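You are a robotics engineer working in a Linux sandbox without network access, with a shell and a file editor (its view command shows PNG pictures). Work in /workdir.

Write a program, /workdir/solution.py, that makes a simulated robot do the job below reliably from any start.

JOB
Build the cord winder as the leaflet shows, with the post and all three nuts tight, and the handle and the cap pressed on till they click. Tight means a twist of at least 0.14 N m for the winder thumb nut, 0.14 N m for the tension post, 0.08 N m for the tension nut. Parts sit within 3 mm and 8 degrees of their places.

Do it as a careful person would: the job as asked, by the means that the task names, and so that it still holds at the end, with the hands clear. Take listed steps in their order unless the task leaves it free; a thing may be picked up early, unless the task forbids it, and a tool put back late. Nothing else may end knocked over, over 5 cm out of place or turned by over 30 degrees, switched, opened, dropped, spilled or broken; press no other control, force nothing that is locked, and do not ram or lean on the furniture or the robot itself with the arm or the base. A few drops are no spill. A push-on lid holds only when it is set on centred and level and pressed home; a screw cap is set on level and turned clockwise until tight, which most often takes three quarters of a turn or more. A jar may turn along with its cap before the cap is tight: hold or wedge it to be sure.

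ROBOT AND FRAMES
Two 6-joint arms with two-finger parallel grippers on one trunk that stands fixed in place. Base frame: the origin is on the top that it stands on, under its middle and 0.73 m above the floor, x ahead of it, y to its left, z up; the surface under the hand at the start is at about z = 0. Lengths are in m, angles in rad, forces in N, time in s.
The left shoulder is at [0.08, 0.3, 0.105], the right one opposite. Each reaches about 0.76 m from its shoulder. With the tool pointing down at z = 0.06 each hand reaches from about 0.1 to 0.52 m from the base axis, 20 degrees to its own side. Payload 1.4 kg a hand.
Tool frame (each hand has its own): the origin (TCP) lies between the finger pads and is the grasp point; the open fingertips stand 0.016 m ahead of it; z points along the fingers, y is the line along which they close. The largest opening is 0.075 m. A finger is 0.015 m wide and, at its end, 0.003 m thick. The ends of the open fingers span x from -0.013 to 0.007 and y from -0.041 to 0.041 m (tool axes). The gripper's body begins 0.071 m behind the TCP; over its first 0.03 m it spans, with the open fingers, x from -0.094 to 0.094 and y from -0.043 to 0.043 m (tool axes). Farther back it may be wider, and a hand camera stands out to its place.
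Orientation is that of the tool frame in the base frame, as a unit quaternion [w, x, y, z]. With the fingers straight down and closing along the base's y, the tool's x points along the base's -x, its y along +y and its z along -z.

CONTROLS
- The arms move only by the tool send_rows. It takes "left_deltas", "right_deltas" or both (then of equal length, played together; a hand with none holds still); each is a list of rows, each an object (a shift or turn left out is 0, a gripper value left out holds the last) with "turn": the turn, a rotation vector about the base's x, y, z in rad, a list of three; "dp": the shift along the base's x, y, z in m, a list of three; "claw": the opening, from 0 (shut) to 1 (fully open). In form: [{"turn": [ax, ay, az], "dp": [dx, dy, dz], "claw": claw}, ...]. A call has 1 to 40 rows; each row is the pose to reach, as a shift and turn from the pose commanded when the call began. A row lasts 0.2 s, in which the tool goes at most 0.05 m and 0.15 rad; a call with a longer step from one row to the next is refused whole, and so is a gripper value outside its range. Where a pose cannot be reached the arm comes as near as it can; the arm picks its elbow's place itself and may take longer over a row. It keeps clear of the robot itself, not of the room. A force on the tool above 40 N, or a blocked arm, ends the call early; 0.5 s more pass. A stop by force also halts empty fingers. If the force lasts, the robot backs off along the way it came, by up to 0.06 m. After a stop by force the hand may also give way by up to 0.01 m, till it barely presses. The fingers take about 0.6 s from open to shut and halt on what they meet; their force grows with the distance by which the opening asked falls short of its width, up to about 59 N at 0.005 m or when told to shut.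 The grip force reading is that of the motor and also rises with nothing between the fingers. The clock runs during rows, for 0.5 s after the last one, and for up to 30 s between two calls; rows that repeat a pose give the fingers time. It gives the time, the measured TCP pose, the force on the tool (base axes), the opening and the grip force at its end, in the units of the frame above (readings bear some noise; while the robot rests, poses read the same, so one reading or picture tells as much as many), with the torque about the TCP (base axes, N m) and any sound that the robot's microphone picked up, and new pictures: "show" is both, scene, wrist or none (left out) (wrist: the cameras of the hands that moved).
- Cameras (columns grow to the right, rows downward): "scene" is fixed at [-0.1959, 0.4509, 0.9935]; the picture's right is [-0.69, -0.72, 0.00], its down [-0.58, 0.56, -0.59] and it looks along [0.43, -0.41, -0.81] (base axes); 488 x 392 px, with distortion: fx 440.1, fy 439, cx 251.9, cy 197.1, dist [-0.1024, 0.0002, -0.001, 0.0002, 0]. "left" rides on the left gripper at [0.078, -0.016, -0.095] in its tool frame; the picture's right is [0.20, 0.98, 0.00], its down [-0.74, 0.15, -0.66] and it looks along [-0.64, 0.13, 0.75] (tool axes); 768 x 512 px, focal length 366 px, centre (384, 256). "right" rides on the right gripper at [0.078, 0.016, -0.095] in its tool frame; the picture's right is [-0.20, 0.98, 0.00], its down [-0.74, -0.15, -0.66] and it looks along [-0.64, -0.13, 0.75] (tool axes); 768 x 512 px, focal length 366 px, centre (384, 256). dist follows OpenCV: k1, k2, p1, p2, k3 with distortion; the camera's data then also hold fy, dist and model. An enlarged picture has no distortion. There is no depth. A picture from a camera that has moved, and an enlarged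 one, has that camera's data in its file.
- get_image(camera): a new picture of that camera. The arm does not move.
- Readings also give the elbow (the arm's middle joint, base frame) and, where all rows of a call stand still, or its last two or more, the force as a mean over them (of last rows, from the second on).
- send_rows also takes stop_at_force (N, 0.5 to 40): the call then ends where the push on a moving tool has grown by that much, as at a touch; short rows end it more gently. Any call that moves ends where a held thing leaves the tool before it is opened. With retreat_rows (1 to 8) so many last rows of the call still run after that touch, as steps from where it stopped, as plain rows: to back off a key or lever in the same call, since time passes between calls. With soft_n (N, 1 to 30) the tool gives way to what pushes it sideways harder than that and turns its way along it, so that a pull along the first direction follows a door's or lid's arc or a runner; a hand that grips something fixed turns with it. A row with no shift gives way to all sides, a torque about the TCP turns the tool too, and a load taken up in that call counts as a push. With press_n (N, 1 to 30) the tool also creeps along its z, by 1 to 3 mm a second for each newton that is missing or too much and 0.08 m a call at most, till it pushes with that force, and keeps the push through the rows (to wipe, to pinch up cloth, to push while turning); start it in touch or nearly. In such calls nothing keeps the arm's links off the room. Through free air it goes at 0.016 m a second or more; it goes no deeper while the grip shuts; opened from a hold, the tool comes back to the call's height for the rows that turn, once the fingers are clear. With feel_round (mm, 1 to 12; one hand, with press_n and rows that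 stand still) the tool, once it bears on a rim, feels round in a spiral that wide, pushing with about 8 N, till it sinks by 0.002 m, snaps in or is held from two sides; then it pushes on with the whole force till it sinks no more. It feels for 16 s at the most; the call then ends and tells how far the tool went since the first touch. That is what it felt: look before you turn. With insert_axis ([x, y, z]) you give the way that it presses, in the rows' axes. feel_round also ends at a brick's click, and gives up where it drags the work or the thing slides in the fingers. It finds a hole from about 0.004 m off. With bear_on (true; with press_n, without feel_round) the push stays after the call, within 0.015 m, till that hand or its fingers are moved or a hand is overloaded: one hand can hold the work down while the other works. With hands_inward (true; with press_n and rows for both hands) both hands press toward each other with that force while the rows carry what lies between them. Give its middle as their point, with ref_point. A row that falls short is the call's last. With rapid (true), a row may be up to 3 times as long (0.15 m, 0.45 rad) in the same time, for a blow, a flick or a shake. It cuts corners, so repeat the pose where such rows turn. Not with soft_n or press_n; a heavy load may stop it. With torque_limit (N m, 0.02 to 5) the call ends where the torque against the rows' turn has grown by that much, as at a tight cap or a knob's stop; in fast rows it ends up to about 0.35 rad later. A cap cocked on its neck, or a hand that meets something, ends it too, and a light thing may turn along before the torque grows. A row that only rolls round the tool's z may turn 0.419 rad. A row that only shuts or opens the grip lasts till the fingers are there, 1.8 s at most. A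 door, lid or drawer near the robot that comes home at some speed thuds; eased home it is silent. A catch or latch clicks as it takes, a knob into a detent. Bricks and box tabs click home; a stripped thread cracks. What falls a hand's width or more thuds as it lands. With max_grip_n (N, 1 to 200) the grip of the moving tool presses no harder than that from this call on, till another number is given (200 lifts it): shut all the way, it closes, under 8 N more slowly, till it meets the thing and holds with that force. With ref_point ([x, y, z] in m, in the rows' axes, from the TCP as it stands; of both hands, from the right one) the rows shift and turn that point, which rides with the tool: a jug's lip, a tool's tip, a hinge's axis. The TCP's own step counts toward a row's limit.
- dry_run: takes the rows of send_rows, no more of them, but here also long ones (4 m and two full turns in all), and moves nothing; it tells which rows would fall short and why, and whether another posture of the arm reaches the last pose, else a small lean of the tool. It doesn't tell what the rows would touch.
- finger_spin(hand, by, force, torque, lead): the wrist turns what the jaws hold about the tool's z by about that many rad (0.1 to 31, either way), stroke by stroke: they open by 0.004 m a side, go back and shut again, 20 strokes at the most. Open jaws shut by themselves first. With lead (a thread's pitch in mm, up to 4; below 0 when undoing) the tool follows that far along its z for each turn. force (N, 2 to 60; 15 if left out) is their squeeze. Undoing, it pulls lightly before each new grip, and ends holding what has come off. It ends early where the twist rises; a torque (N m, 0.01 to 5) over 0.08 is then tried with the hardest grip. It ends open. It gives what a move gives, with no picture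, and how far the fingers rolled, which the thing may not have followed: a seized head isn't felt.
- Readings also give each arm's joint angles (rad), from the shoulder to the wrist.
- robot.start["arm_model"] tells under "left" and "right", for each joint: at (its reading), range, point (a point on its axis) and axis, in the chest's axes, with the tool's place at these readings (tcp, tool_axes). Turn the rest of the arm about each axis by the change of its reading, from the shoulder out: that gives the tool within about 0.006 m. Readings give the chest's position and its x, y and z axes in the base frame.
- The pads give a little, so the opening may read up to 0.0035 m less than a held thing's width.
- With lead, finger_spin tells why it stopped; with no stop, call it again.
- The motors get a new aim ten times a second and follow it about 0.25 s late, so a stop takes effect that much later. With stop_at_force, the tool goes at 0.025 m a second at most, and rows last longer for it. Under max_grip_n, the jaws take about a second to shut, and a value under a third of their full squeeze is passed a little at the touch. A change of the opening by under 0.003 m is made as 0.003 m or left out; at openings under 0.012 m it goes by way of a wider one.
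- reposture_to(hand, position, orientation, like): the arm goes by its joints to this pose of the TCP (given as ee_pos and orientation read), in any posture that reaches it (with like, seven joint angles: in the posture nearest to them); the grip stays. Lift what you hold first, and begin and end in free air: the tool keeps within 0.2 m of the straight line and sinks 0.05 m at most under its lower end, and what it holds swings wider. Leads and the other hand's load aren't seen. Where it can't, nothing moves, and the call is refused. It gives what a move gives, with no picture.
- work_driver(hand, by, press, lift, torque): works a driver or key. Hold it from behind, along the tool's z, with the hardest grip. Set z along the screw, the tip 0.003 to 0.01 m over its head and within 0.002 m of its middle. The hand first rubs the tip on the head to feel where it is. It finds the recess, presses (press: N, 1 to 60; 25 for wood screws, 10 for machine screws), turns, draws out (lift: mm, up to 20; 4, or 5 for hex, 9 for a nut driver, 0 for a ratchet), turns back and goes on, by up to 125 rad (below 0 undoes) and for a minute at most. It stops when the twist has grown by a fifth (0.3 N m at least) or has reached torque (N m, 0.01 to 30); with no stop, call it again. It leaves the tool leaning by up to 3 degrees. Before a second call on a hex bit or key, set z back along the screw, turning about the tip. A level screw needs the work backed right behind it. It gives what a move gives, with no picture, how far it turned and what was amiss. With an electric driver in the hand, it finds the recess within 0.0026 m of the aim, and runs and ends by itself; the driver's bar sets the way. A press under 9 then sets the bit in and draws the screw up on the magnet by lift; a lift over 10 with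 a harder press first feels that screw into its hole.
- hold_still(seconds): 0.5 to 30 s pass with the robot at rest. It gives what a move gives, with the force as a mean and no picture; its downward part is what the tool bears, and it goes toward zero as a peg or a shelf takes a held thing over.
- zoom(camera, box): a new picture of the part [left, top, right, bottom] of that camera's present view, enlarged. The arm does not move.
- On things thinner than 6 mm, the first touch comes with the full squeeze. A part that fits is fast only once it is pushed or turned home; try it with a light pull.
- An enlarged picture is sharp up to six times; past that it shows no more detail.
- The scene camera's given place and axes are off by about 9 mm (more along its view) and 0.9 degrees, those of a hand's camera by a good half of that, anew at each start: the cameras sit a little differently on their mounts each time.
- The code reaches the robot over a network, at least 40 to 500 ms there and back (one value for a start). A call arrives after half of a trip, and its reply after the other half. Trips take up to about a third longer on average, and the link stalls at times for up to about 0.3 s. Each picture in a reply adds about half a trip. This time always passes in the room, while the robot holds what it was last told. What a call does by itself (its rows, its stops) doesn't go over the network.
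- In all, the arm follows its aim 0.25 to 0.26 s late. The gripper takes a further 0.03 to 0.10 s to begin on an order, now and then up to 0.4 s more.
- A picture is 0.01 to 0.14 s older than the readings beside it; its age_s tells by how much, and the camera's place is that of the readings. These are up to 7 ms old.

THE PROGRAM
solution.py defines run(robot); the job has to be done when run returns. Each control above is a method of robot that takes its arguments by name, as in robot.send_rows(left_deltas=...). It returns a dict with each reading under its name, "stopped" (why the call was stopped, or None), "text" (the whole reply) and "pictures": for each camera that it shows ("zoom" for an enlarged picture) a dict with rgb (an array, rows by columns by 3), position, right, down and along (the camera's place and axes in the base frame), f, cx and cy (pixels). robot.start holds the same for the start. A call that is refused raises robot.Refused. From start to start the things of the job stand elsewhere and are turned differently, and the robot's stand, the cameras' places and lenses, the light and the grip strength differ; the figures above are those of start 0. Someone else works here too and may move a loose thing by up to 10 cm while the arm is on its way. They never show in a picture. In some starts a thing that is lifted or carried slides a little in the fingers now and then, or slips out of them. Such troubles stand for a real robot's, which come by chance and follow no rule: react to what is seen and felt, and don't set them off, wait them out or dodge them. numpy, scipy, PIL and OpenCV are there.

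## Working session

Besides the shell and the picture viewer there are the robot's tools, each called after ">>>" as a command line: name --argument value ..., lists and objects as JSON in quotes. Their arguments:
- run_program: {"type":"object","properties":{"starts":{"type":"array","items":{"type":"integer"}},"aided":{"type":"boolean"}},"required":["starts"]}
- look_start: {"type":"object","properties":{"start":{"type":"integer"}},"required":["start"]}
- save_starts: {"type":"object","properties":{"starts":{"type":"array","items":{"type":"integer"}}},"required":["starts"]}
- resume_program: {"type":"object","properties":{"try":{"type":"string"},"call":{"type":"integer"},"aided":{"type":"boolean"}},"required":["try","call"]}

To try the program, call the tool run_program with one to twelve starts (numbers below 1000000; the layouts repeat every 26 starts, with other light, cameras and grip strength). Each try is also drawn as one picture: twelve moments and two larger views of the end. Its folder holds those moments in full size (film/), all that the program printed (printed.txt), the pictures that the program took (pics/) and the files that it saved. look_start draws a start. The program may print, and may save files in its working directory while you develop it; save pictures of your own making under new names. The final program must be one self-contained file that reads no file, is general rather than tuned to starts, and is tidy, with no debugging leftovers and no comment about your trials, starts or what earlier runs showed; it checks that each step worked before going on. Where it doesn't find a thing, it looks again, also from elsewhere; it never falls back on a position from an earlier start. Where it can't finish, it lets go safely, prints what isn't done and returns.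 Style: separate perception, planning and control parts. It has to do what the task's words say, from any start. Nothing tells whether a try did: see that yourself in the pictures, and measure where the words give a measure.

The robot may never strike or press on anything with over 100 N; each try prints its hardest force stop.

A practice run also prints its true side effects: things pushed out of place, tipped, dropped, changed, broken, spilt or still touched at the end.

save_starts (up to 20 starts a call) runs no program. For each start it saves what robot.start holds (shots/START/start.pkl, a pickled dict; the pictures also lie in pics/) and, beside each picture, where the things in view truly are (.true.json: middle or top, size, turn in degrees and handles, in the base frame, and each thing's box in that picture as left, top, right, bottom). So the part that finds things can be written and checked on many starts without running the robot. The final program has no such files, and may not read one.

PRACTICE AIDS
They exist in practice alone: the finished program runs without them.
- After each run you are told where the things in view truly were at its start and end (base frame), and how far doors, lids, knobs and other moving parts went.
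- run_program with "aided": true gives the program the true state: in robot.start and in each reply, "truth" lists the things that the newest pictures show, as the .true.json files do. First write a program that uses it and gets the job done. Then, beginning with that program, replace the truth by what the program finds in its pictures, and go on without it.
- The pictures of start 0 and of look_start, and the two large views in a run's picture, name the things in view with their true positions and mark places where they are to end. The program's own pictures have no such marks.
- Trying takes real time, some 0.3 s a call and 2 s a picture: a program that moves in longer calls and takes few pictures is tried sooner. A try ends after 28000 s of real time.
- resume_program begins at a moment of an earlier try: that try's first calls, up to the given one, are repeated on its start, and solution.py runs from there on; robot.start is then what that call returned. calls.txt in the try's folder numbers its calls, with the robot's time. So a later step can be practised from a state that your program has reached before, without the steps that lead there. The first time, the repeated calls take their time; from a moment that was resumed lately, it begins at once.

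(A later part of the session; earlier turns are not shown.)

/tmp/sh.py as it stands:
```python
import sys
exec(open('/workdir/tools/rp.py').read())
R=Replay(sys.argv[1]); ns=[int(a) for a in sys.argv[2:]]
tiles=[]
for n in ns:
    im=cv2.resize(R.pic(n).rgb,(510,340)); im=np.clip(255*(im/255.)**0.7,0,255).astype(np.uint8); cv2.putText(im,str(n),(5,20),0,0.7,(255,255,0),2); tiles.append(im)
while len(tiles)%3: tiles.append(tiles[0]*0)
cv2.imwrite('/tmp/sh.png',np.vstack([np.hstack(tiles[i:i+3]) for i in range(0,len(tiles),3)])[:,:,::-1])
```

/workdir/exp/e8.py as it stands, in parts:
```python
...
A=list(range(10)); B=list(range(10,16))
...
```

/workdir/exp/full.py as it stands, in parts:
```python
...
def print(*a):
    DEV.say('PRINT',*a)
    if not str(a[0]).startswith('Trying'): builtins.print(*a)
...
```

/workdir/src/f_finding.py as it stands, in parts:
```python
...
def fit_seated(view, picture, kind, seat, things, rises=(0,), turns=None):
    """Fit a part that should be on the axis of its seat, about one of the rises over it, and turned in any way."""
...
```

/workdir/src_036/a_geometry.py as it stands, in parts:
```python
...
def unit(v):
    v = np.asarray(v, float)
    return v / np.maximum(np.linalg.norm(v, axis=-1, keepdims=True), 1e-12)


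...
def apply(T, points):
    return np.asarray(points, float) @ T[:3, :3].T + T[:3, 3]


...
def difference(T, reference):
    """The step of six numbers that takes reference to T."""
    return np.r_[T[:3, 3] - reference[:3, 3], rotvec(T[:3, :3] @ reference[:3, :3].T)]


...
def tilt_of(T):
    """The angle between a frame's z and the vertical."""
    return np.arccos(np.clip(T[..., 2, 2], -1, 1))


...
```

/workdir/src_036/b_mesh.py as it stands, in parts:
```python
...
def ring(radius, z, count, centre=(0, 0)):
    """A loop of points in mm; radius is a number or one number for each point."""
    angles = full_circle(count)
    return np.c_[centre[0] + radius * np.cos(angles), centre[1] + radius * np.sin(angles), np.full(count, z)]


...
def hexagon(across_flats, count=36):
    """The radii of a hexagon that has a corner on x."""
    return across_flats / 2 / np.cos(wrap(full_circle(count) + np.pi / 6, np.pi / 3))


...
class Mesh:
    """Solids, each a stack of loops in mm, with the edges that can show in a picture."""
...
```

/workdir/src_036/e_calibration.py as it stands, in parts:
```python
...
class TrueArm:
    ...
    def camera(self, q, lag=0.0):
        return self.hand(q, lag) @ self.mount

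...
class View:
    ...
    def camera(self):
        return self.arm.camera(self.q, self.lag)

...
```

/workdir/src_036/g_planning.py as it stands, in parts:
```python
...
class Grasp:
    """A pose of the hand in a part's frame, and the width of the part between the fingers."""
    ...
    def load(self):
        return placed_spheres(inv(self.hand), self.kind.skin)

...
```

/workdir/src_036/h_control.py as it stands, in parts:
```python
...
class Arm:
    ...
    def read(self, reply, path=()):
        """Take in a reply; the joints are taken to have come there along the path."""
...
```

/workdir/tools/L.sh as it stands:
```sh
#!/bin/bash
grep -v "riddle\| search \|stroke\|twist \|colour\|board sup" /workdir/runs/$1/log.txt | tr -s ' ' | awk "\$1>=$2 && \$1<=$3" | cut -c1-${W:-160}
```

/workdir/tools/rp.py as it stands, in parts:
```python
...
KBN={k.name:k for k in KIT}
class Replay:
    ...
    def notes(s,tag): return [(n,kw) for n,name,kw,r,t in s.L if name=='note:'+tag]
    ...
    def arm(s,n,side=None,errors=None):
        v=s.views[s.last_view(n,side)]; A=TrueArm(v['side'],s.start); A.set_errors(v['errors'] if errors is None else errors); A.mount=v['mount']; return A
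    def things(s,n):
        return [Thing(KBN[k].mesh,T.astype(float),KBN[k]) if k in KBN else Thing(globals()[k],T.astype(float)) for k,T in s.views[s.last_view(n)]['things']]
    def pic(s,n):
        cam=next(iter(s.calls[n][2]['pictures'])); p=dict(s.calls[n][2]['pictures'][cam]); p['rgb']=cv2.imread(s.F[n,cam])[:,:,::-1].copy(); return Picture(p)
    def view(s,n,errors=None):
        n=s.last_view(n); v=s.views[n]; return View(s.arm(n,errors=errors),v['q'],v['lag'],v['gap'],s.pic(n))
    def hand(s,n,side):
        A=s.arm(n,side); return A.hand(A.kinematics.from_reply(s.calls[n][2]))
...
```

```bash
cd /workdir && python /tmp/sh.py 037_start243 542 545 548 670 676 734; tools/L.sh 037_start243 786 850 | cut -c1-190 | head -20; grep -n "^CORE\|^DRIVE_FLANGE\|^TOP_FLANGE\|^PINION" -A3 src/c_models.py; cat > /tmp/gt.py <<'E'
import re,glob,collections
C=collections.defaultdict(list)
for f in sorted(glob.glob('/workdir/runs/03[3-9]*/log.txt')+glob.glob('/workdir/runs/04*/log.txt')+glob.glob('/workdir/runs/02[5-7]*/log.txt')):
    c=collections.Counter(); step=None
    for l in open(f):
        m=re.match(r'\s*\d+ STEP (.*) t ',l)
        if m: step=m[1]
        m=re.match(r'\s*\d+\s+gate (\S+) try',l)
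        if m: c[step,m[1]]+=1
    for k,v in c.items(): C[k].append((v,f.split('/')[3]))
for k,v in C.items(): print(k,len(v),[(a,b.replace('_start','/')) if a>4 else a for a,b in sorted(v,reverse=True) if a>1])
E
python /tmp/gt.py
```

```text
 786 check sup 0.61 vis 0.95 [ 0.6 -0.3 2.3 0.8 2.1 -0.3]
 792 closed gap 32.5 of 34.0 [ 0.61 0.42 -0.81] [-0.4 -1.6 -0.2]
 799 gate 5.6 try 0 droop -0.9 [-0.5 -0.4 7.5] [-0.9 -0.1 5.5] [ 0.8 -1.4 9. ] true z 62 (est 63.4) tilt 173 yaw 91
 802 gate 5.6 try 1 droop 0.8 [0.4 0.1 8.7] [-0.6 -0.6 2.6] [ 0.8 -0.1 6.4] true z 59 (est 60.5) tilt 173 yaw 91
 808 check sup 0.79 vis 0.93 [-0.2 -0.87 -0.32 -0.21 -0.07 -0.02]
 808 STEP top flange t 1346 cpu 70
 811 inspect top flange right [ 490.8 -408.5 5.5] 0/z-0/0.90/1.00 180/z6/0.52/0.40 lead 0.53
 811 plan 3.1 ('right', 16) 
 814 refit sup 0.98 [-0.6 1.3 -1.9] doubt 1.6
 819 touch below 2.6 0.21 [-1.3 -1.2 5. ]
 821 closed gap 55.0 of 56.0 [0.4 0. 1.8] [-0.6 -0.6 -0.6]
 822 pull out 4.2 [-0.5 0.4 -2.2]
 825 load sup 0.77 [-0.01 -0.27 0.63 0.11 -0.66 -0.73]
 825 hover lean 17 gap 55.0 [-0.5 0.5 1.1 0.2 -0.1 0.1] true z 111 (est 108.9) tilt 0 yaw 13
 832 gate 23.4 try 0 droop 1.9 [-0.6 -0.9 25.4] [-0.9 -0.4 17.9] [0.1 0.5 0.3] true z 100 (est 97.8) tilt 1 yaw 13
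 835 gate 13.0 try 0 droop 0.0 [-0.4 -0.2 17.9] [-0.6 -0.3 8.5] [0.4 0.4 2.4] true z 90 (est 88.4) tilt 1 yaw 13
 840 gate 5.7 try 0 droop 0.0 [-0.6 -0.3 8.6] [-0.7 0. -1.4] [-0.1 -0.7 0.6] true z 81 (est 78.6) tilt 1 yaw 13
 846 check sup 0.86 vis 0.87 [-0.4 -0.2 -1.6 -0.6 -0. -0.5]
 846 STEP thumb nut on the reel t 1394 cpu 71
 849 inspect thumb nut right [349.7 -86.5 6.9] 0/z-0/0.71/1.00 32/z1/0.43/0.20 lead 0.41
161:PINION = Kind("reel pinion", YELLOW,
162-              Mesh(gear(12), cylinder(11.15, 9, 13), lathe([(0, 10), (8.8, 10), (8.8, 18.8), (0, 18.8)], 6),
163-                   tube(5.3, 7.55, 10, 69.4, 24)),
164-              [(7.55, 50, 70), (7.55, 24, 50)], period=60 * DEG)
--
178:DRIVE_FLANGE = Kind("drive flange", BLACK,
179-                    Mesh(np.array([ring(r, z, 36) for r, z in [(hexagon(17.6), 0), (28.05, 0), (28.05, 5.1),
180-                                                               (14.15, 5.1), (14.15, 11.4), (hexagon(17.2), 11.4)]])),
181-                    [(14.1, 6, 11.5), (28, 1.2, 5)], period=60 * DEG)
182:CORE = Kind("reel core", WOOD, Mesh(tube(14.5, 17, 0, 43.4)), [(17, 26, 44)], squeeze=8, reversible=True, clarity=0.58)
183:TOP_FLANGE = Kind("top flange", RED,
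184-                  Mesh(lathe([(7.95, 0), (14, 0), (14, 6.8), (28.2, 6.8), (28.2, 11.7), (7.95, 11.7)], 40)),
185-                  [(28, 3, 12)])
186-POST = Kind("tension post", STEEL,
('reel pinion', '80.4') 84 []
('reel pinion', '71.5') 84 [3, 3, 2, 2]
('idler gear', '26.4') 84 []
('idler gear', '19.5') 84 []
('idler gear', '9.4') 84 [(129, '035/225'), (109, '026/121'), (14, '035/220'), (14, '027/136'), (12, '025/97'), (7, '037/236'), (7, '035/221'), (7, '034/185'), (5, '027/147'), (5, '025/102'), 4, 4, 4, 4, 3, 3, 3, 3, 3, 3, 3, 3, 3, 3, 3, 3, 3, 3, 3, 3, 3, 2, 2, 2, 2, 2, 2, 2, 2, 2, 2, 2, 2, 2, 2]
('crank wheel', '48.0') 84 []
('crank wheel', '39.5') 84 [3, 3, 3, 3, 2, 2, 2, 2, 2, 2, 2, 2]
('crank wheel', '9.4') 84 [4, 4, 4, 4, 4, 4, 4, 3, 3, 3, 3, 3, 3, 3, 3, 3, 3, 3, 3, 3, 3, 3, 3, 3, 2, 2, 2, 2, 2, 2, 2, 2, 2]
('crank handle', '24.0') 84 []
('idler cap', '6.2') 84 [(8, '033/74'), 4, 4, 4, 2, 2, 2]
('thumb nut on the crank wheel', '9.8') 84 [(9, '036/227'), (5, '037/244'), (5, '025/92'), 3, 3, 3, 2, 2, 2, 2, 2, 2]
('drive flange', '66.9') 84 []
('drive flange', '56.5') 84 [(8, '035/218'), (8, '025/95'), 2, 2, 2, 2, 2, 2, 2]
('reel core', '61.1') 83 []
('reel core', '5.6') 83 [(41, '037/243'), (24, '025/96'), 2]
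('top flange', '23.4') 83 []
('top flange', '13.0') 83 []
('top flange', '5.7') 83 [(14, '025/96'), (5, '037/215'), 4, 2]
('thumb nut on the reel', '10.2') 83 [(9, '034/189'), 3, 3, 3, 3, 3, 3, 3, 3, 2, 2, 2, 2, 2, 2, 2, 2, 2, 2, 2]
('tension post', '8.4') 83 [(10, '037/215'), (8, '025/97'), (6, '033/198'), 4, 4, 4, 4, 4, 3, 3, 3, 3, 3, 3, 3, 2, 2, 2, 2, 2, 2, 2, 2, 2, 2, 2, 2, 2, 2, 2, 2, 2, 2, 2]
('lower tension disc', '25.6') 82 [(8, '035/232'), (5, '036/227'), (5, '033/205'), 3, 3, 3, 3, 3, 3, 3, 3, 2, 2, 2, 2, 2, 2, 2, 2, 2, 2]
('upper tension disc', '24.6') 82 [(9, '037/236'), (6, '035/190'), (5, '037/238'), (5, '034/186'), (5, '027/134'), 3, 3, 3, 3, 3, 3, 3, 3, 2, 2, 2, 2, 2, 2, 2, 2]
('tension spring', '23.6') 80 [(20, '025/94'), 4, 4, 4, 4, 4, 4, 3, 3, 2, 2, 2, 2, 2, 2, 2, 2]
('cord guide', '12.0') 79 [(32, '035/231'), (8, '037/244'), (7, '037/236'), (7, '033/198'), 4, 4, 4, 3, 2, 2, 2, 2, 2, 2, 2, 2, 2, 2]
('tension nut', '11.1') 77 [(6, '025/100'), 3, 3, 2, 2, 2, 2, 2, 2, 2, 2, 2, 2]
```

View /tmp/sh.png

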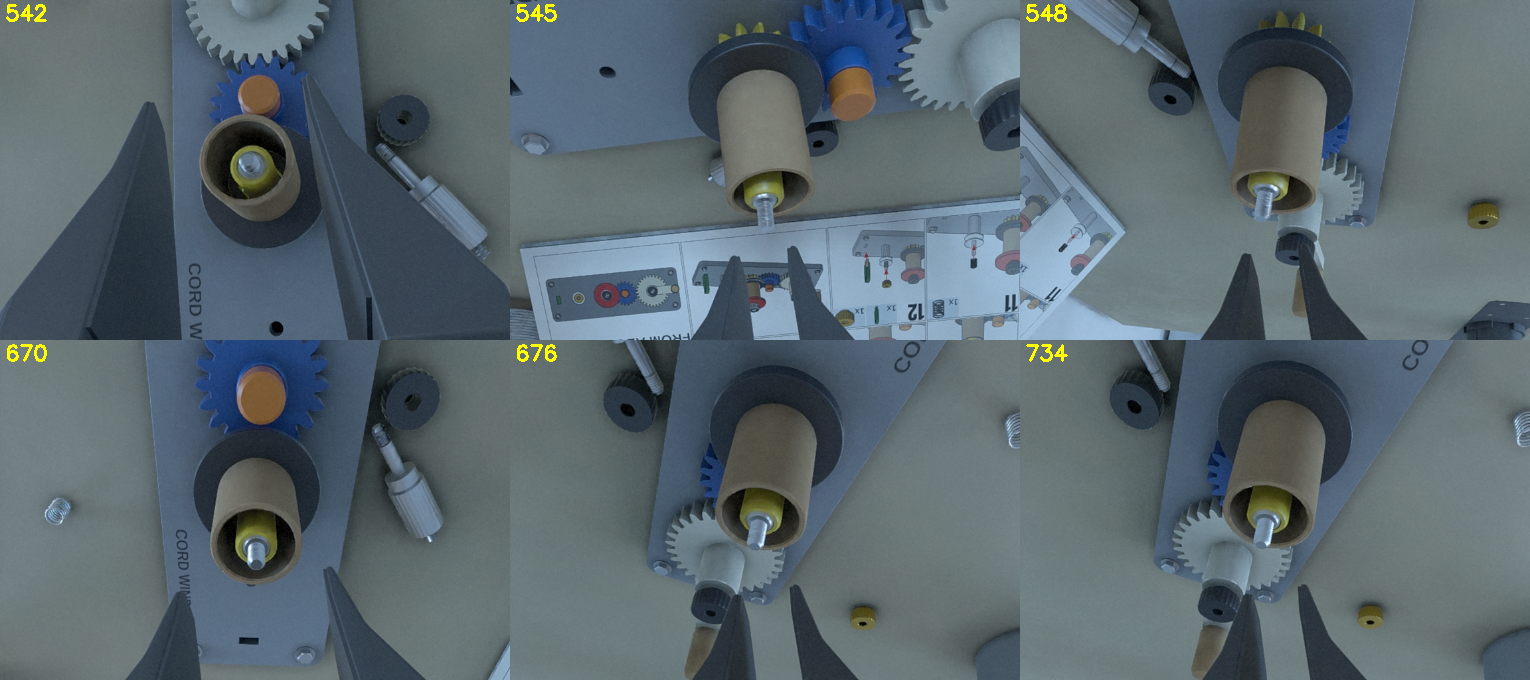

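```bash
cd /workdir && cat > /tmp/s243.py <<'E'
exec(open('/workdir/tools/rp.py').read())
import re
R=Replay('037_start243')
for l in open(R.run+'/log.txt'):
    m=re.match(r'\s*(\d+)\s+gate (5.6|61.1) try (\d)',l)
    if not m: continue
    n=int(m[1]); o=[]
    side=next(iter(R.calls[n][1]))[:-7]
    for k in (n-1,n):
        r=R.calls[k][2]; T={t['name']:t for t in r['truth']}
        o+=[np.array(T['reel core']['centre'])*1e3,T['reel core']['tilt']]
    H=R.hand(n,side)
    print(n,m[3],side,*o,'flange',np.array(T['drive flange']['centre'])*1e3 if 'drive flange' in T else '','y',H[:2,1]*10,'lean %.0f'%(180-tilt_of(H)/DEG),'pad',apply(H,Grasp.PAD)*1e3)
print(T['reel core'])
E
python /tmp/s243.py
```

```text
497 0 right [ 279. -127.  122.] 180 [ 280. -127.  114.] 180 flange [ 280. -126.   41.] y [10.  1.] lean 53 pad [ 284.4 -121.9  123.8]
504 0 right [ 280. -127.   65.] 179 [ 280. -124.   63.] 179 flange [ 280. -125.   41.] y [10.   0.9] lean 55 pad [ 284.7 -119.6   73.2]
508 1 right [ 281. -126.   68.] 179 [ 280. -125.   63.] 179 flange [ 280. -125.   41.] y [10.  1.] lean 54 pad [ 284.3 -120.    73.1]
515 2 right [ 280. -127.   68.] 180 [ 279. -126.   63.] 179 flange [ 279. -125.   41.] y [9.9 1. ] lean 54 pad [ 282.9 -121.    72.9]
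518 3 right [ 281. -125.   68.] 180 [ 281. -124.   63.] 180 flange [ 280. -124.   41.] y [9.9 1. ] lean 54 pad [ 284.1 -118.    73. ]
521 4 right [ 280. -128.   69.] 179 [ 279. -127.   63.] 180 flange [ 279. -127.   41.] y [9.9 1. ] lean 54 pad [ 283.3 -121.4   73.3]
524 5 right [ 279. -125.   68.] 179 [ 278. -125.   63.] 180 flange [ 279. -125.   41.] y [10.  1.] lean 54 pad [ 282.6 -119.6   72.6]
531 6 right [ 281. -129.   69.] 179 [ 280. -128.   63.] 179 flange [ 280. -127.   41.] y [9.9 1. ] lean 54 pad [ 285.1 -123.2   72.8]
534 7 right [ 278. -123.   68.] 180 [ 279. -123.   63.] 179 flange [ 279. -124.   41.] y [10.  1.] lean 54 pad [ 283.1 -118.1   72.6]
557 0 right [ 280. -123.   68.] 178 [ 278. -124.   63.] 178 flange [ 279. -124.   41.] y [9.6 2.6] lean 0 pad [ 282.6 -121.7   71.7]
564 1 right [ 279. -123.   67.] 177 [ 278. -123.   63.] 177 flange [ 279. -124.   41.] y [9.7 2.6] lean 0 pad [ 283.6 -122.1   71.8]
571 2 right [ 280. -124.   67.] 177 [ 279. -124.   63.] 177 flange [ 280. -125.   41.] y [9.7 2.6] lean 0 pad [ 284.3 -121.8   71.6]
574 3 right [ 280. -122.   68.] 177 [ 279. -123.   63.] 176 flange [ 279. -125.   41.] y [9.7 2.6] lean 0 pad [ 283.2 -120.6   71.4]
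581 4 right [ 279. -124.   67.] 176 [ 279. -124.   63.] 176 flange [ 279. -125.   41.] y [9.7 2.6] lean 0 pad [ 284.3 -122.8   71.7]
585 5 right [ 279. -121.   68.] 176 [ 278. -122.   63.] 174 flange [ 279. -124.   41.] y [9.7 2.6] lean 0 pad [ 282.3 -119.5   71.6]
590 6 right [ 280. -126.   65.] 174 [ 280. -124.   63.] 176 flange [ 280. -126.   41.] y [9.7 2.6] lean 1 pad [ 285.  -123.5   71.4]
594 7 right [ 281. -120.   68.] 176 [ 279. -121.   63.] 172 flange [ 280. -124.   41.] y [9.7 2.6] lean 0 pad [ 283.3 -118.4   71.4]
621 0 right [ 279. -125.   67.] 180 [ 278. -125.   63.] 179 flange [ 279. -125.   41.] y [9.7 2.5] lean 0 pad [ 282.5 -121.7   70.2]
624 1 right [ 281. -124.   69.] 179 [ 280. -123.   68.] 176 flange [ 279. -125.   41.] y [9.7 2.5] lean 1 pad [ 284.7 -119.7   74.5]
629 2 right [ 280. -123.   68.] 176 [ 280. -122.   68.] 176 flange [ 279. -125.   41.] y [9.7 2.5] lean 1 pad [ 284.6 -120.2   74.2]
634 3 right [ 280. -124.   68.] 176 [ 279. -124.   63.] 176 flange [ 280. -125.   41.] y [9.7 2.5] lean 1 pad [ 283.1 -119.8   69.7]
641 4 right [ 279. -126.   69.] 175 [ 279. -125.   64.] 175 flange [ 279. -126.   42.] y [9.7 2.5] lean 0 pad [ 283.2 -121.2   70.3]
648 5 right [ 279. -122.   67.] 175 [ 278. -124.   64.] 175 flange [ 279. -125.   42.] y [9.7 2.5] lean 0 pad [ 281.8 -119.6   70.1]
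655 6 right [ 280. -126.   68.] 175 [ 280. -125.   64.] 175 flange [ 280. -127.   42.] y [9.7 2.5] lean 0 pad [ 284.9 -122.9   70.1]
662 7 right [ 279. -124.   67.] 175 [ 279. -123.   64.] 173 flange [ 280. -125.   42.] y [9.7 2.5] lean 0 pad [ 283.7 -119.3   70. ]
686 0 right [ 280. -126.   68.] 180 [ 279. -126.   63.] 180 flange [ 279. -126.   41.] y [9.7 2.6] lean 0 pad [ 283.1 -121.7   72.3]
693 1 right [ 280. -126.   66.] 180 [ 279. -127.   63.] 180 flange [ 279. -127.   41.] y [9.6 2.6] lean 0 pad [ 282.3 -120.9   72.3]
697 2 right [ 280. -127.   68.] 180 [ 279. -127.   63.] 180 flange [ 279. -127.   41.] y [9.6 2.6] lean 0 pad [ 282.6 -121.6   72.3]
700 3 right [ 280. -125.   68.] 180 [ 278. -125.   63.] 177 flange [ 279. -126.   41.] y [9.6 2.6] lean 0 pad [ 281.7 -119.1   71.7]
707 4 right [ 281. -127.   69.] 176 [ 280. -126.   63.] 177 flange [ 280. -127.   41.] y [9.7 2.6] lean 0 pad [ 284.5 -121.6   71.6]
710 5 right [ 280. -125.   69.] 177 [ 279. -125.   63.] 177 flange [ 280. -126.   41.] y [9.7 2.6] lean 0 pad [ 282.6 -119.2   71.6]
717 6 right [ 281. -127.   69.] 176 [ 280. -126.   63.] 177 flange [ 280. -127.   41.] y [9.6 2.6] lean 1 pad [ 284.2 -121.7   71.6]
720 7 right [ 278. -125.   70.] 177 [ 279. -125.   64.] 175 flange [ 280. -126.   42.] y [9.7 2.6] lean 0 pad [ 281.9 -118.5   71.7]
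747 0 right [ 280. -126.   68.] 180 [ 280. -127.   63.] 180 flange [ 280. -127.   41.] y [9.7 2.5] lean 0 pad [ 282.7 -120.7   70.9]
750 1 right [ 280. -127.   68.] 180 [ 279. -127.   63.] 180 flange [ 279. -126.   41.] y [9.7 2.6] lean 0 pad [ 282.8 -121.1   71.1]
754 2 right [ 281. -127.   69.] 180 [ 279. -127.   63.] 180 flange [ 280. -127.   41.] y [9.7 2.5] lean 0 pad [ 283.6 -121.7   70.9]
757 3 right [ 280. -125.   69.] 180 [ 278. -127.   63.] 180 flange [ 279. -126.   41.] y [9.7 2.6] lean 0 pad [ 281.5 -119.8   71. ]
760 4 right [ 280. -128.   68.] 180 [ 280. -128.   63.] 180 flange [ 280. -127.   41.] y [9.7 2.5] lean 0 pad [ 283.7 -122.4   70.7]
767 5 right [ 281. -124.   68.] 180 [ 279. -123.   67.] 174 flange [ 280. -127.   40.] y [9.7 2.5] lean 1 pad [ 282.8 -116.1   73.1]
774 6 right [ 281. -127.   71.] 174 [ 280. -126.   64.] 176 flange [ 281. -127.   42.] y [9.7 2.6] lean 1 pad [ 284.2 -121.    69.9]
799 0 right [ 281. -130.   63.] 173 [ 281. -130.   62.] 173 flange [ 280. -127.   40.] y [9.6 2.7] lean 0 pad [ 282.9 -121.3   72.2]
802 1 right [ 282. -130.   65.] 173 [ 280. -130.   59.] 173 flange [ 280. -127.   37.] y [9.6 2.6] lean 0 pad [ 283.8 -122.    69.3]
{'name': 'reel core', 'centre': [0.28, -0.13, 0.059], 'size': [0.033, 0.034, 0.044], 'yaw': 91.0, 'tilt': 173, 'foot_top_z': [0.034, 0.083]}
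```

```bash
cd /workdir && tools/L.sh 037_start243 440 478 | cut -c1-190 | tail -12; cat > /tmp/ck.py <<'E'
exec(open('/workdir/tools/rp.py').read())
import os,collections
Z={'reel pinion':51,'idler gear':26,'crank wheel':47,'crank handle':72,'idler cap':42,'thumb nut on the crank wheel':62,'drive flange':36,'reel core':58,'top flange':80,'thumb nut on the reel':94,'tension post':41,'lower tension disc':49,'upper tension disc':54,'tension spring':60,'cord guide':31,'tension nut':73}
rows=[]
for run in sorted(os.listdir('/workdir/runs')):
    if run[:3] not in('025','026','027','033','034','035','036','037','038','039'): continue
    R=Replay(run)
    for n,kw in R.notes('check'):
        v=R.views[kw['view']]; A=R.arm(n,errors=kw['errors']); cam=A.hand(v['q'],v['lag'])@A.mount
        miss=difference(cam@kw['fit'][0],kw['pose'])*np.r_[[1e3]*3,[57.3]*3]
        nm={'thumb nut':'winder thumb nut'}.get(kw['kind'],kw['kind']); mid=apply(kw['pose'],KBN[kw['kind']].mesh.centre)
        tr=[t for k in (n,kw['view']) for t in R.calls[k][2].get('truth',[]) if t['name']==nm]
        if not tr: continue
        t=min(tr,key=lambda t:np.linalg.norm(t['centre']-mid))
        rows.append((run,n,kw['step'],kw['fit'][1],kw['fit'][2],miss,t['centre'][2]*1e3-Z[kw['step']],t['tilt'],np.linalg.norm((t['centre']-mid)[:2])*1e3,unit(cam[:3,3]-mid)[2]))
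pickle.dump(rows,open('/tmp/ck.pkl','wb'))
for s in Z:
    r=[x for x in rows if x[2]==s and x[8]<25]
    ok=[x for x in r if abs(x[6])<1.5 and x[3]>0.3]; hi=[x for x in r if x[6]>=1.5]
    print('%-30s seated n=%d h %.1f±%.1f [%.1f %.1f] sup med %.2f min %.2f | high n=%d'%(s,len(ok),np.mean([x[5][2] for x in ok]),np.std([x[5][2] for x in ok]),min(x[5][2] for x in ok),max(x[5][2] for x in ok),np.median([x[3] for x in ok]),min(x[3] for x in ok),len(hi)),
      ' '.join('%d/%.1f/%.2f'%(x[6],x[5][2],x[3]) for x in hi if x[5][2]<3.5))
E
python /tmp/ck.py
```

```text
 446 refit sup 0.80 [-0.04 0.39 0.17] doubt 1.1
 449 touch below 1.0 -0.99 [-0.2 1.3 7.1]
 452 closed gap 26.0 of 28.2 [-0.51 -0.47 -0.23] [ 0.1 -0.5 0. ]
 453 pull out 0.69 [-0.4 -0.1 -0.6]
 457 load sup 0.77 [ 3.6 -0. 4. 2.6 -0.4 -6.1]
 458 wheel 0.69 0.25 [-0.4 -0.3 -0.2 -0.1 -0.1 39. ]
 458 hover lean 24 gap 26.0 [-0.2 1.3 1.2 0.2 -0.1 0.2] true z 109 (est 108.2) tilt 1 yaw 113
 461 gate 66.9 try 0 droop 0.0 [-0.2 -0.4 68.3] [-1.5 -0.3 58.2] [2.1 0.3 0.3] true z 95 (est 94.6) tilt 1 yaw 107
 466 gate 56.5 try 0 droop 0.0 [-1.4 -0.2 58.2] [-1. -0.3 50.2] [-0.5 0.6 1.9] true z 87 (est 86.7) tilt 1 yaw 107
 472 keyed flats 10 flange 10 true z 47 (est 46.7) tilt 0 yaw 130 pinion [37.0]
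 477 check sup 0.71 vis 0.79 [-0.3 -0.8 2.3 -1.7 -0.1 1.8]
 477 STEP reel core t 891 cpu 57
reel pinion                    seated n=91 h 0.5±0.6 [-0.9 3.4] sup med 0.66 min 0.57 | high n=0 
idler gear                     seated n=84 h 0.0±0.3 [-0.6 1.1] sup med 0.69 min 0.60 | high n=75 
crank wheel                    seated n=84 h 0.4±0.3 [-0.1 1.3] sup med 0.68 min 0.55 | high n=0 
crank handle                   seated n=170 h 0.9±1.3 [-1.0 3.6] sup med 0.55 min 0.39 | high n=0 
idler cap                      seated n=84 h 0.7±0.3 [-0.4 1.7] sup med 0.87 min 0.76 | high n=13 2/1.9/0.88 2/2.5/0.75 2/1.8/0.80 2/2.3/0.90 2/1.9/0.86 2/1.8/0.83 2/1.7/0.85 2/2.1/0.79 2/1.7/0.84 2/1.7/0.84 2/2.2/0.86 2/1.5/0.86 2/1.9/0.79
thumb nut on the crank wheel   seated n=84 h -1.2±0.4 [-2.0 -0.2] sup med 0.53 min 0.41 | high n=11 
drive flange                   seated n=83 h -0.6±1.0 [-2.4 1.1] sup med 0.51 min 0.37 | high n=179 5/2.2/0.60 4/3.3/0.49 5/2.7/0.35 5/3.5/0.59 5/3.1/0.67 5/2.9/0.61 5/3.1/0.67 5/2.6/0.59 5/3.3/0.58 5/2.8/0.62 5/3.1/0.20 5/3.5/0.35 4/3.1/0.35 4/3.0/0.31 5/3.0/0.59 5/3.0/0.52 4/1.8/0.29 4/2.8/0.26 4/3.0/0.25 4/2.9/0.23 4/2.9/0.25 4/2.8/0.24 4/3.5/0.18 4/2.6/0.21 4/2.8/0.24 4/3.1/0.23 4/2.8/0.25 4/3.0/0.23 4/3.4/0.17 4/3.0/0.22 4/2.9/0.21 4/3.3/0.26 5/2.3/0.71 5/3.0/0.46
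reel core                      seated n=82 h 0.8±0.3 [-0.3 1.3] sup med 0.77 min 0.72 | high n=22 4/-0.8/0.43 5/2.3/0.61
top flange                     seated n=83 h -0.2±0.8 [-1.8 1.2] sup med 0.87 min 0.67 | high n=3 
thumb nut on the reel          seated n=84 h -1.3±0.5 [-2.3 0.1] sup med 0.60 min 0.51 | high n=24 
tension post                   seated n=82 h -0.5±0.4 [-1.4 0.8] sup med 0.60 min 0.48 | high n=83 4/3.5/0.68 4/-1.0/0.65 4/3.3/0.76 4/2.1/0.63 4/3.2/0.69 4/2.4/0.73 4/3.3/0.68 4/2.7/0.70 4/2.7/0.73 4/2.6/0.70 4/3.5/0.72 4/0.6/0.62 4/3.5/0.71 4/3.3/0.73 4/3.2/0.64 4/1.1/0.63 4/3.1/0.73 4/3.1/0.62 4/2.9/0.71 4/-1.5/0.67 4/0.4/0.69 4/3.3/0.65 4/2.3/0.69 4/2.4/0.68 4/3.0/0.70
lower tension disc             seated n=80 h -0.6±0.2 [-1.3 0.0] sup med 0.76 min 0.67 | high n=0 
upper tension disc             seated n=81 h 0.0±0.4 [-0.8 2.0] sup med 0.71 min 0.59 | high n=0 
tension spring                 seated n=100 h 0.4±2.2 [-2.1 10.9] sup med 0.46 min 0.30 | high n=3 
cord guide                     seated n=79 h -0.6±0.6 [-1.5 1.6] sup med 0.96 min 0.69 | high n=6 11/-0.2/0.19 11/0.7/0.12 11/1.5/0.12 11/0.7/0.13
tension nut                    seated n=110 h 0.1±0.5 [-1.1 1.1] sup med 0.68 min 0.58 | high n=32 
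```

```bash
cd /workdir && cat > /tmp/ck2.py <<'E'
import pickle,numpy as np
rows=pickle.load(open('/tmp/ck.pkl','rb'))
for s in ('drive flange',):
    r=[x for x in rows if x[2]==s and x[3]>0.3]
    for hi in (0,1):
        print(s,hi,' '.join('%.2f:%.1f(%.2f)'%(x[9],x[5][2],x[3]) for x in sorted(r,key=lambda x:x[9]) if (x[6]>1.5)==hi))
print()
for x in rows:
    if x[2]=='tension spring' and (abs(x[5][2])>2.4 or x[6]>1.5) or x[2]=='reel core' and x[6]>1.5 and x[5][2]<3 or x[2]=='cord guide' and x[6]>1.5: print(x[0],x[1],x[2],'%.2f %.2f'%x[3:5],x[5].round(1),round(x[6]),x[7],round(x[8]),'%.2f'%x[9])
E
python /tmp/ck2.py; grep -h "keyed" runs/03[3-7]*/log.txt | sed -E 's/.*flats (\S+) flange (\S+) .*yaw (\S+) pinion \[(.*)\]/\1 \2 \3 \4/' | awk '{a=(($1-$4)%60+90)%60-30; b=(($2-$3)%60+90)%60-30; c=(($3-$4)%60+450)%60-30; printf "%d/%d/%d ", a,b,c}'
```

```text
drive flange 0 0.53:0.4(0.48) 0.57:-0.2(0.59) 0.57:0.7(0.52) 0.57:1.1(0.59) 0.58:1.1(0.54) 0.59:0.2(0.54) 0.60:0.8(0.48) 0.62:0.5(0.66) 0.65:0.1(0.57) 0.68:0.3(0.63) 0.73:0.6(0.42) 0.74:0.3(0.46) 0.80:-0.2(0.44) 0.82:0.9(0.50) 0.83:0.0(0.54) 0.84:0.6(0.49) 0.85:-1.4(0.52) 0.85:0.7(0.48) 0.85:0.4(0.48) 0.85:0.9(0.48) 0.85:0.7(0.47) 0.85:0.2(0.56) 0.85:0.6(0.48) 0.85:-0.6(0.49) 0.85:0.2(0.51) 0.85:0.6(0.40) 0.86:0.8(0.49) 0.86:0.8(0.50) 0.86:-0.3(0.52) 0.86:0.9(0.52) 0.87:0.2(0.51) 0.87:-0.2(0.47) 0.87:-0.4(0.40) 0.87:0.6(0.42) 0.87:0.4(0.50) 0.87:-0.6(0.46) 0.87:0.4(0.44) 0.88:-0.9(0.52) 0.88:0.4(0.47) 0.90:-0.9(0.45) 0.90:-0.3(0.41) 0.90:-1.5(0.58) 0.90:-1.5(0.51) 0.90:-0.8(0.44) 0.90:-0.9(0.37) 0.90:-1.3(0.54) 0.91:-1.1(0.55) 0.91:-1.4(0.51) 0.91:-1.7(0.42) 0.91:-1.2(0.46) 0.91:-0.7(0.41) 0.91:-0.5(0.44) 0.91:-0.8(0.42) 0.91:-1.2(0.50) 0.91:-0.6(0.52) 0.91:-1.5(0.59) 0.91:-1.4(0.52) 0.91:-1.6(0.53) 0.91:-1.4(0.56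) 0.92:-1.4(0.52) 0.92:-1.8(0.45) 0.92:-1.2(0.52) 0.92:-1.7(0.50) 0.92:-0.6(0.56) 0.92:-1.2(0.51) 0.92:-2.0(0.52) 0.92:-1.2(0.51) 0.92:-1.2(0.54) 0.92:-1.8(0.46) 0.92:-0.4(0.52) 0.93:-1.3(0.61) 0.93:-2.1(0.56) 0.94:-1.1(0.58) 0.94:-1.5(0.53) 0.94:-1.8(0.62) 0.95:-1.7(0.65) 0.95:-2.4(0.51) 0.95:-2.4(0.52) 0.95:-1.0(0.56) 0.95:-1.3(0.49) 0.95:-1.9(0.59) 0.99:-1.5(0.68) 1.00:-1.4(0.75)
drive flange 1 0.57:4.8(0.55) 0.57:5.7(0.46) 0.58:5.8(0.60) 0.58:5.5(0.61) 0.58:4.7(0.50) 0.58:4.9(0.52) 0.59:5.0(0.53) 0.59:4.8(0.58) 0.59:5.3(0.49) 0.59:4.7(0.49) 0.59:3.8(0.36) 0.59:4.8(0.59) 0.60:5.0(0.51) 0.60:5.2(0.59) 0.60:5.7(0.54) 0.60:5.2(0.53) 0.60:5.8(0.54) 0.61:4.4(0.57) 0.62:5.5(0.58) 0.62:4.7(0.59) 0.62:5.1(0.54) 0.62:5.3(0.56) 0.63:5.7(0.61) 0.63:6.0(0.61) 0.63:5.2(0.68) 0.64:4.3(0.63) 0.64:5.9(0.57) 0.65:5.9(0.51) 0.66:4.8(0.54) 0.66:4.5(0.57) 0.66:4.8(0.64) 0.67:5.5(0.60) 0.67:4.9(0.59) 0.67:5.3(0.48) 0.70:5.0(0.49) 0.72:5.9(0.54) 0.72:6.0(0.55) 0.72:5.4(0.54) 0.72:3.0(0.31) 0.73:4.0(0.56) 0.74:4.7(0.36) 0.74:5.1(0.52) 0.74:4.4(0.58) 0.75:5.4(0.47) 0.75:5.9(0.52) 0.76:4.2(0.52) 0.76:6.2(0.49) 0.76:5.2(0.55) 0.76:4.1(0.50) 0.76:4.9(0.56) 0.76:4.2(0.53) 0.76:5.8(0.45) 0.76:5.8(0.45) 0.76:6.2(0.49) 0.76:4.5(0.59) 0.77:4.1(0.47) 0.77:6.0(0.53) 0.77:6.4(0.50) 0.78:5.3(0.53) 0.78:6.5(0.46) 0.78:6.1(0.54) 0.79:4.4(0.35) 0.79:5.2(0.43) 0.80:3.7(0.43) 0.80:4.8(0.60) 0.81:6.6(0.32) 0.81:4.5(0.39) 0.81:4.9(0.36) 0.81:4.3(0.51) 0.81:5.2(0.55) 0.81:3.6(0.45) 0.81:4.4(0.38) 0.81:4.3(0.55) 0.81:4.4(0.61) 0.81:5.1(0.47) 0.81:5.1(0.55) 0.81:4.9(0.56) 0.81:4.0(0.55) 0.82:4.3(0.46) 0.82:4.3(0.48) 0.82:4.2(0.54) 0.82:3.7(0.44) 0.82:3.5(0.52) 0.82:6.0(0.54) 0.84:5.7(0.40) 0.84:4.2(0.56) 0.85:5.6(0.56) 0.85:3.7(0.54) 0.85:6.1(0.34) 0.86:5.3(0.55) 0.86:4.8(0.49) 0.86:4.6(0.52) 0.87:6.0(0.52) 0.87:5.9(0.46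) 0.87:5.0(0.42) 0.87:5.8(0.51) 0.88:6.0(0.54) 0.88:5.9(0.58) 0.88:3.9(0.45) 0.90:3.5(0.35) 0.90:4.1(0.43) 0.90:3.8(0.56) 0.90:4.2(0.42) 0.90:3.3(0.49) 0.90:3.5(0.56) 0.90:2.7(0.35) 0.91:3.6(0.46) 0.91:3.1(0.35) 0.91:3.0(0.59) 0.91:3.7(0.32) 0.93:3.9(0.49) 0.94:2.2(0.60) 0.94:3.5(0.59) 0.94:3.0(0.46) 0.94:3.3(0.58) 0.95:4.3(0.64) 0.95:2.8(0.62) 0.95:3.0(0.52) 0.95:4.5(0.61) 0.95:3.1(0.67) 0.95:2.6(0.59) 0.95:2.9(0.61) 0.99:3.1(0.67) 0.99:2.3(0.71)

025_start102 960 tension spring 0.55 1.00 [ 0.3  0.3  8.2  1.   1.7 60.1] -1 0 3 1.00
025_start94 1011 tension spring 0.57 1.00 [  0.5   0.2  10.9   0.5   2.5 -59.8] -1 0 10 1.00
025_start96 685 reel core 0.43 0.90 [ 0.2 -1.2 -0.8  0.2 -0.2  0.8] 4 7 7 0.90
025_start99 1046 tension spring 0.62 0.86 [ 0.5  0.6  9.2 -0.2  2.7  0.1] -1 0 13 1.00
026_start111 948 cord guide 0.57 0.87 [ 2.9 -4.2  7.6  2.3 -0.2  6.4] 11 0 11 0.23
026_start111 951 cord guide 0.19 0.84 [ 1.2  2.5 -0.2 -1.9  0.3 14.7] 11 0 11 0.85
026_start111 954 cord guide 0.12 0.84 [-0.4 -0.   0.7 -1.2  0.2 -0.2] 11 0 11 0.81
027_start156 922 tension spring 0.33 0.83 [-6.000e-01 -7.000e-01  9.800e+00  2.000e-01  1.000e-01 -1.201e+02] 14 0 3 0.90
027_start156 925 tension spring 0.35 0.81 [ -1.    0.1   9.6   0.8   0.1 -59.8] 14 0 4 0.85
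027_start156 928 tension spring 0.42 0.94 [-4.000e-01 -0.000e+00  1.930e+01  1.000e-01 -4.000e-01  1.798e+02] 14 0 4 0.64
033_start198 937 tension spring 0.65 0.84 [  0.7   0.4   6.8  -0.7   2.2 -60. ] -1 0 10 1.00
033_start198 943 tension spring 0.21 0.42 [   0.4    0.5    3.8   -0.4    0.  -119.7] -1 0 9 0.61
034_start185 888 tension spring 0.29 0.97 [-0.4 -0.5  5.5  0.3  0.6 59.9] -1 0 5 0.99
034_start189 1000 cord guide 0.83 0.84 [ 3.  -4.3  5.6  1.5 -1.  -2. ] 11 0 9 0.22
034_start189 1003 cord guide 0.12 0.85 [ 0.4  0.2  1.5 -0.1 -0.8  1.7] 11 0 9 0.85
034_start189 1007 cord guide 0.13 0.84 [-0.2 -0.1  0.7 -1.   0.2  0.8] 11 0 9 0.80
034_start190 994 tension spring 0.42 0.74 [ 0.   0.2 10.  -0.5 -0.8 -0. ] -1 0 4 0.99
035_start212 927 tension spring 0.25 0.76 [  0.3  -0.3   3.6   0.    0.3 119.6] -1 0 11 0.76
036_start215 926 tension spring 0.23 0.96 [-3.00e-01  1.00e-01  1.85e+01  7.00e-01 -0.00e+00 -1.80e+02] -55 90 103 0.88
036_start215 929 tension spring 0.25 0.79 [ 5.000e-01 -6.000e-01  4.600e+00 -1.000e-01 -4.000e-01  1.199e+02] -55 90 104 0.83
036_start215 932 tension spring 0.18 0.65 [  1.1   1.4   3.9  -0.4   0.  120.3] -55 90 104 0.63
036_start227 1148 tension spring 0.26 0.96 [  0.5   1.5  20.    0.3   1.  -59.9] -1 0 2 0.99
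036_start229 969 tension spring 0.29 0.98 [   0.5    1.3   19.4   -0.5    1.5 -119.9] -1 0 12 0.99
037_start235 881 tension spring 0.13 0.75 [  1.3   1.    6.3   0.6   0.6 120.3] -55 90 209 0.80
037_start237 865 tension spring 0.70 0.95 [ -0.5  -0.7   2.9   3.7  -0.2 179.7] -1 0 5 1.00
037_start243 786 reel core 0.61 0.95 [ 0.6 -0.3  2.3  0.8  2.1 -0.3] 5 174 7 0.76
0/-3/2 2/6/-4 -26/2/-28 3/3/0 0/2/-1 -30/0/-30 0/0/0 -2/-1/-1 28/0/28 -3/-1/-2 -1/0/-1 -29/1/-30 1/1/0 -30/0/-30 -2/-3/1 -1/1/-3 29/1/28 -1/0/-2 -3/-3/0 1/0/1 6/0/6 -28/1/-29 0/2/-2 -30/1/29 2/1/1 29/0/29 -2/-1/-1 -1/-1/0 -29/0/-29 1/1/0 5/-2/7 -1/-1/0 -4/-3/-1 -1/0/-1 -27/3/-30 3/3/0 0/3/-3 -2/-16/14 28/-17/-15 9/-17/26 -21/-16/-5 -4/-4/0 0/1/-1 -3/-1/-3 0/-1/1 -1/0/-1 -4/-2/-2 29/-1/-30 -2/-1/-1 1/0/1 -1/1/-2 0/0/0 27/8/19 -4/8/-12 -23/5/-28 8/7/1 -2/2/-4 29/1/28 -2/0/-2 -4/3/-6 -2/0/-2 -1/-1/0 0/0/0 4/2/2 -29/1/29 0/2/-2 3/0/3 -28/2/-30 1/3/-1 0/0/0 -3/5/-8 -27/0/-27 -29/0/-29 2/-1/3 -29/-2/-27 1/-3/4 
```

```bash
cd /workdir && cat > /tmp/ck3.py <<'E'
exec(open('/workdir/tools/rp.py').read())
import os
rows=[x for x in pickle.load(open('/tmp/ck.pkl','rb')) if x[2]=='drive flange']
step=STEPS[6]; rises = np.unique(np.round(np.r_[0, 4 * MM, 8 * MM, step.gates[1:], step.gates[0] - 4 * MM], 3))
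data=[]; RR={}
for x in rows:
    if x[0][:3]<'033' and x[0] not in('025_start96','025_start95'): continue
    if x[0]=='037_start242' and x[1]>700: continue
    R=RR.setdefault(x[0],None) or Replay(x[0]); RR[x[0]]=R
    kw=dict(R.notes('check'))[x[1]]; v=R.view(kw['view'],kw['errors'])
    data.append((x,v,R.pic(x[1]),kw['pose'],[t for t in R.things(x[1]) if t.kind is not DRIVE_FLANGE]))
def test(tag):
    out=[]
    for x,v,p,seat,th in data:
        f=fit_seated(v,p,DRIVE_FLANGE,seat,th,rises); T=v.camera@f.pose
        out.append((x[6],x[7],x[9],difference(T,seat)[2]*1e3,f.support,tilt_of(T)/DEG))
    o=np.array(out); print(tag)
    for nm,m in (('seated',o[:,0]<1.5),('high',(o[:,0]>1.5)&(o[:,1]<4)),('tilted',(o[:,0]>1.5)&(o[:,1]>=4))):
        for sn,s in (('steep',o[:,2]>0.89),('oblique',o[:,2]<=0.89)):
            a=o[m&s]
            if len(a): print('  %-7s %-8s n=%d h %.1f±%.1f [%.1f %.1f] sup %.2f min %.2f tilt true %.1f est %.1f max %.1f'%(nm,sn,len(a),a[:,3].mean(),a[:,3].std(),a[:,3].min(),a[:,3].max(),a[:,4].mean(),a[:,4].min(),a[:,1].mean(),a[:,5].mean(),a[:,5].max()),flush=True)
if __name__=='__main__' and len(sys.argv)>1:
    test('base')
    for prof in ([(27.5,0),(28.05,0.55),(28.05,4.5),(27.5,5.05),(14.15, 5.1), (14.15, 10.6),(13.3,11.4)],[(27.85,0),(27.85,5.1),(14.1,5.1),(14.1,11.4)]):
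        m=Mesh(np.array([ring(r, z, 36) for r, z in [(hexagon(17.6), 0),*prof, (hexagon(17.2), 11.4)]])); m.pitches=DRIVE_FLANGE.mesh.pitches
        DRIVE_FLANGE.mesh=m; test(prof)
else: test('now')
E
time python /tmp/ck3.py 1
```

```text
base
  seated  steep    n=29 h -1.3±0.5 [-2.4 -0.3] sup 0.52 min 0.37 tilt true 0.0 est 1.1 max 1.6
  seated  oblique  n=28 h 4.5±15.2 [-0.9 59.3] sup 0.46 min 0.09 tilt true 0.0 est 1.1 max 2.0
  high    steep    n=12 h 3.2±0.7 [2.2 4.3] sup 0.57 min 0.42 tilt true 0.0 est 1.3 max 1.8
  high    oblique  n=53 h 5.1±0.8 [3.6 6.5] sup 0.53 min 0.34 tilt true 0.0 est 0.7 max 1.5
  tilted  steep    n=3 h 2.8±0.7 [1.8 3.5] sup 0.33 min 0.29 tilt true 8.3 est 1.1 max 1.6
  tilted  oblique  n=18 h 4.5±1.5 [2.8 7.7] sup 0.29 min 0.19 tilt true 8.4 est 1.5 max 3.7
[(27.5, 0), (28.05, 0.55), (28.05, 4.5), (27.5, 5.05), (14.15, 5.1), (14.15, 10.6), (13.3, 11.4)]
  seated  steep    n=29 h 0.6±0.3 [-0.3 1.0] sup 0.50 min 0.35 tilt true 0.0 est 0.5 max 1.1
  seated  oblique  n=28 h 7.7±18.7 [0.6 62.7] sup 0.44 min 0.07 tilt true 0.0 est 0.6 max 2.0
  high    steep    n=12 h 5.1±0.5 [4.0 5.9] sup 0.54 min 0.41 tilt true 0.0 est 0.7 max 1.2
  high    oblique  n=53 h 6.0±0.5 [4.9 7.2] sup 0.49 min 0.36 tilt true 0.0 est 0.7 max 1.4
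  tilted  steep    n=3 h 4.4±1.3 [3.1 6.2] sup 0.33 min 0.28 tilt true 8.3 est 1.3 max 1.3
  tilted  oblique  n=18 h 5.2±1.2 [3.6 7.5] sup 0.28 min 0.21 tilt true 8.4 est 1.4 max 3.2
[(27.85, 0), (27.85, 5.1), (14.1, 5.1), (14.1, 11.4)]
  seated  steep    n=29 h -0.3±0.4 [-1.6 0.4] sup 0.53 min 0.39 tilt true 0.0 est 1.0 max 1.4
  seated  oblique  n=28 h 5.2±15.1 [0.1 59.9] sup 0.46 min 0.10 tilt true 0.0 est 1.0 max 2.1
  high    steep    n=12 h 4.4±0.5 [3.7 5.4] sup 0.57 min 0.35 tilt true 0.0 est 1.2 max 1.7
  high    oblique  n=53 h 5.7±0.7 [4.5 7.0] sup 0.52 min 0.33 tilt true 0.0 est 0.8 max 1.4
  tilted  steep    n=3 h 3.1±0.8 [2.4 4.2] sup 0.32 min 0.26 tilt true 8.3 est 1.2 max 1.5
  tilted  oblique  n=18 h 4.8±1.5 [3.1 7.7] sup 0.29 min 0.21 tilt true 8.4 est 1.3 max 3.8
real	1m40.295s
user	1m36.569s
sys	0m3.220s
```

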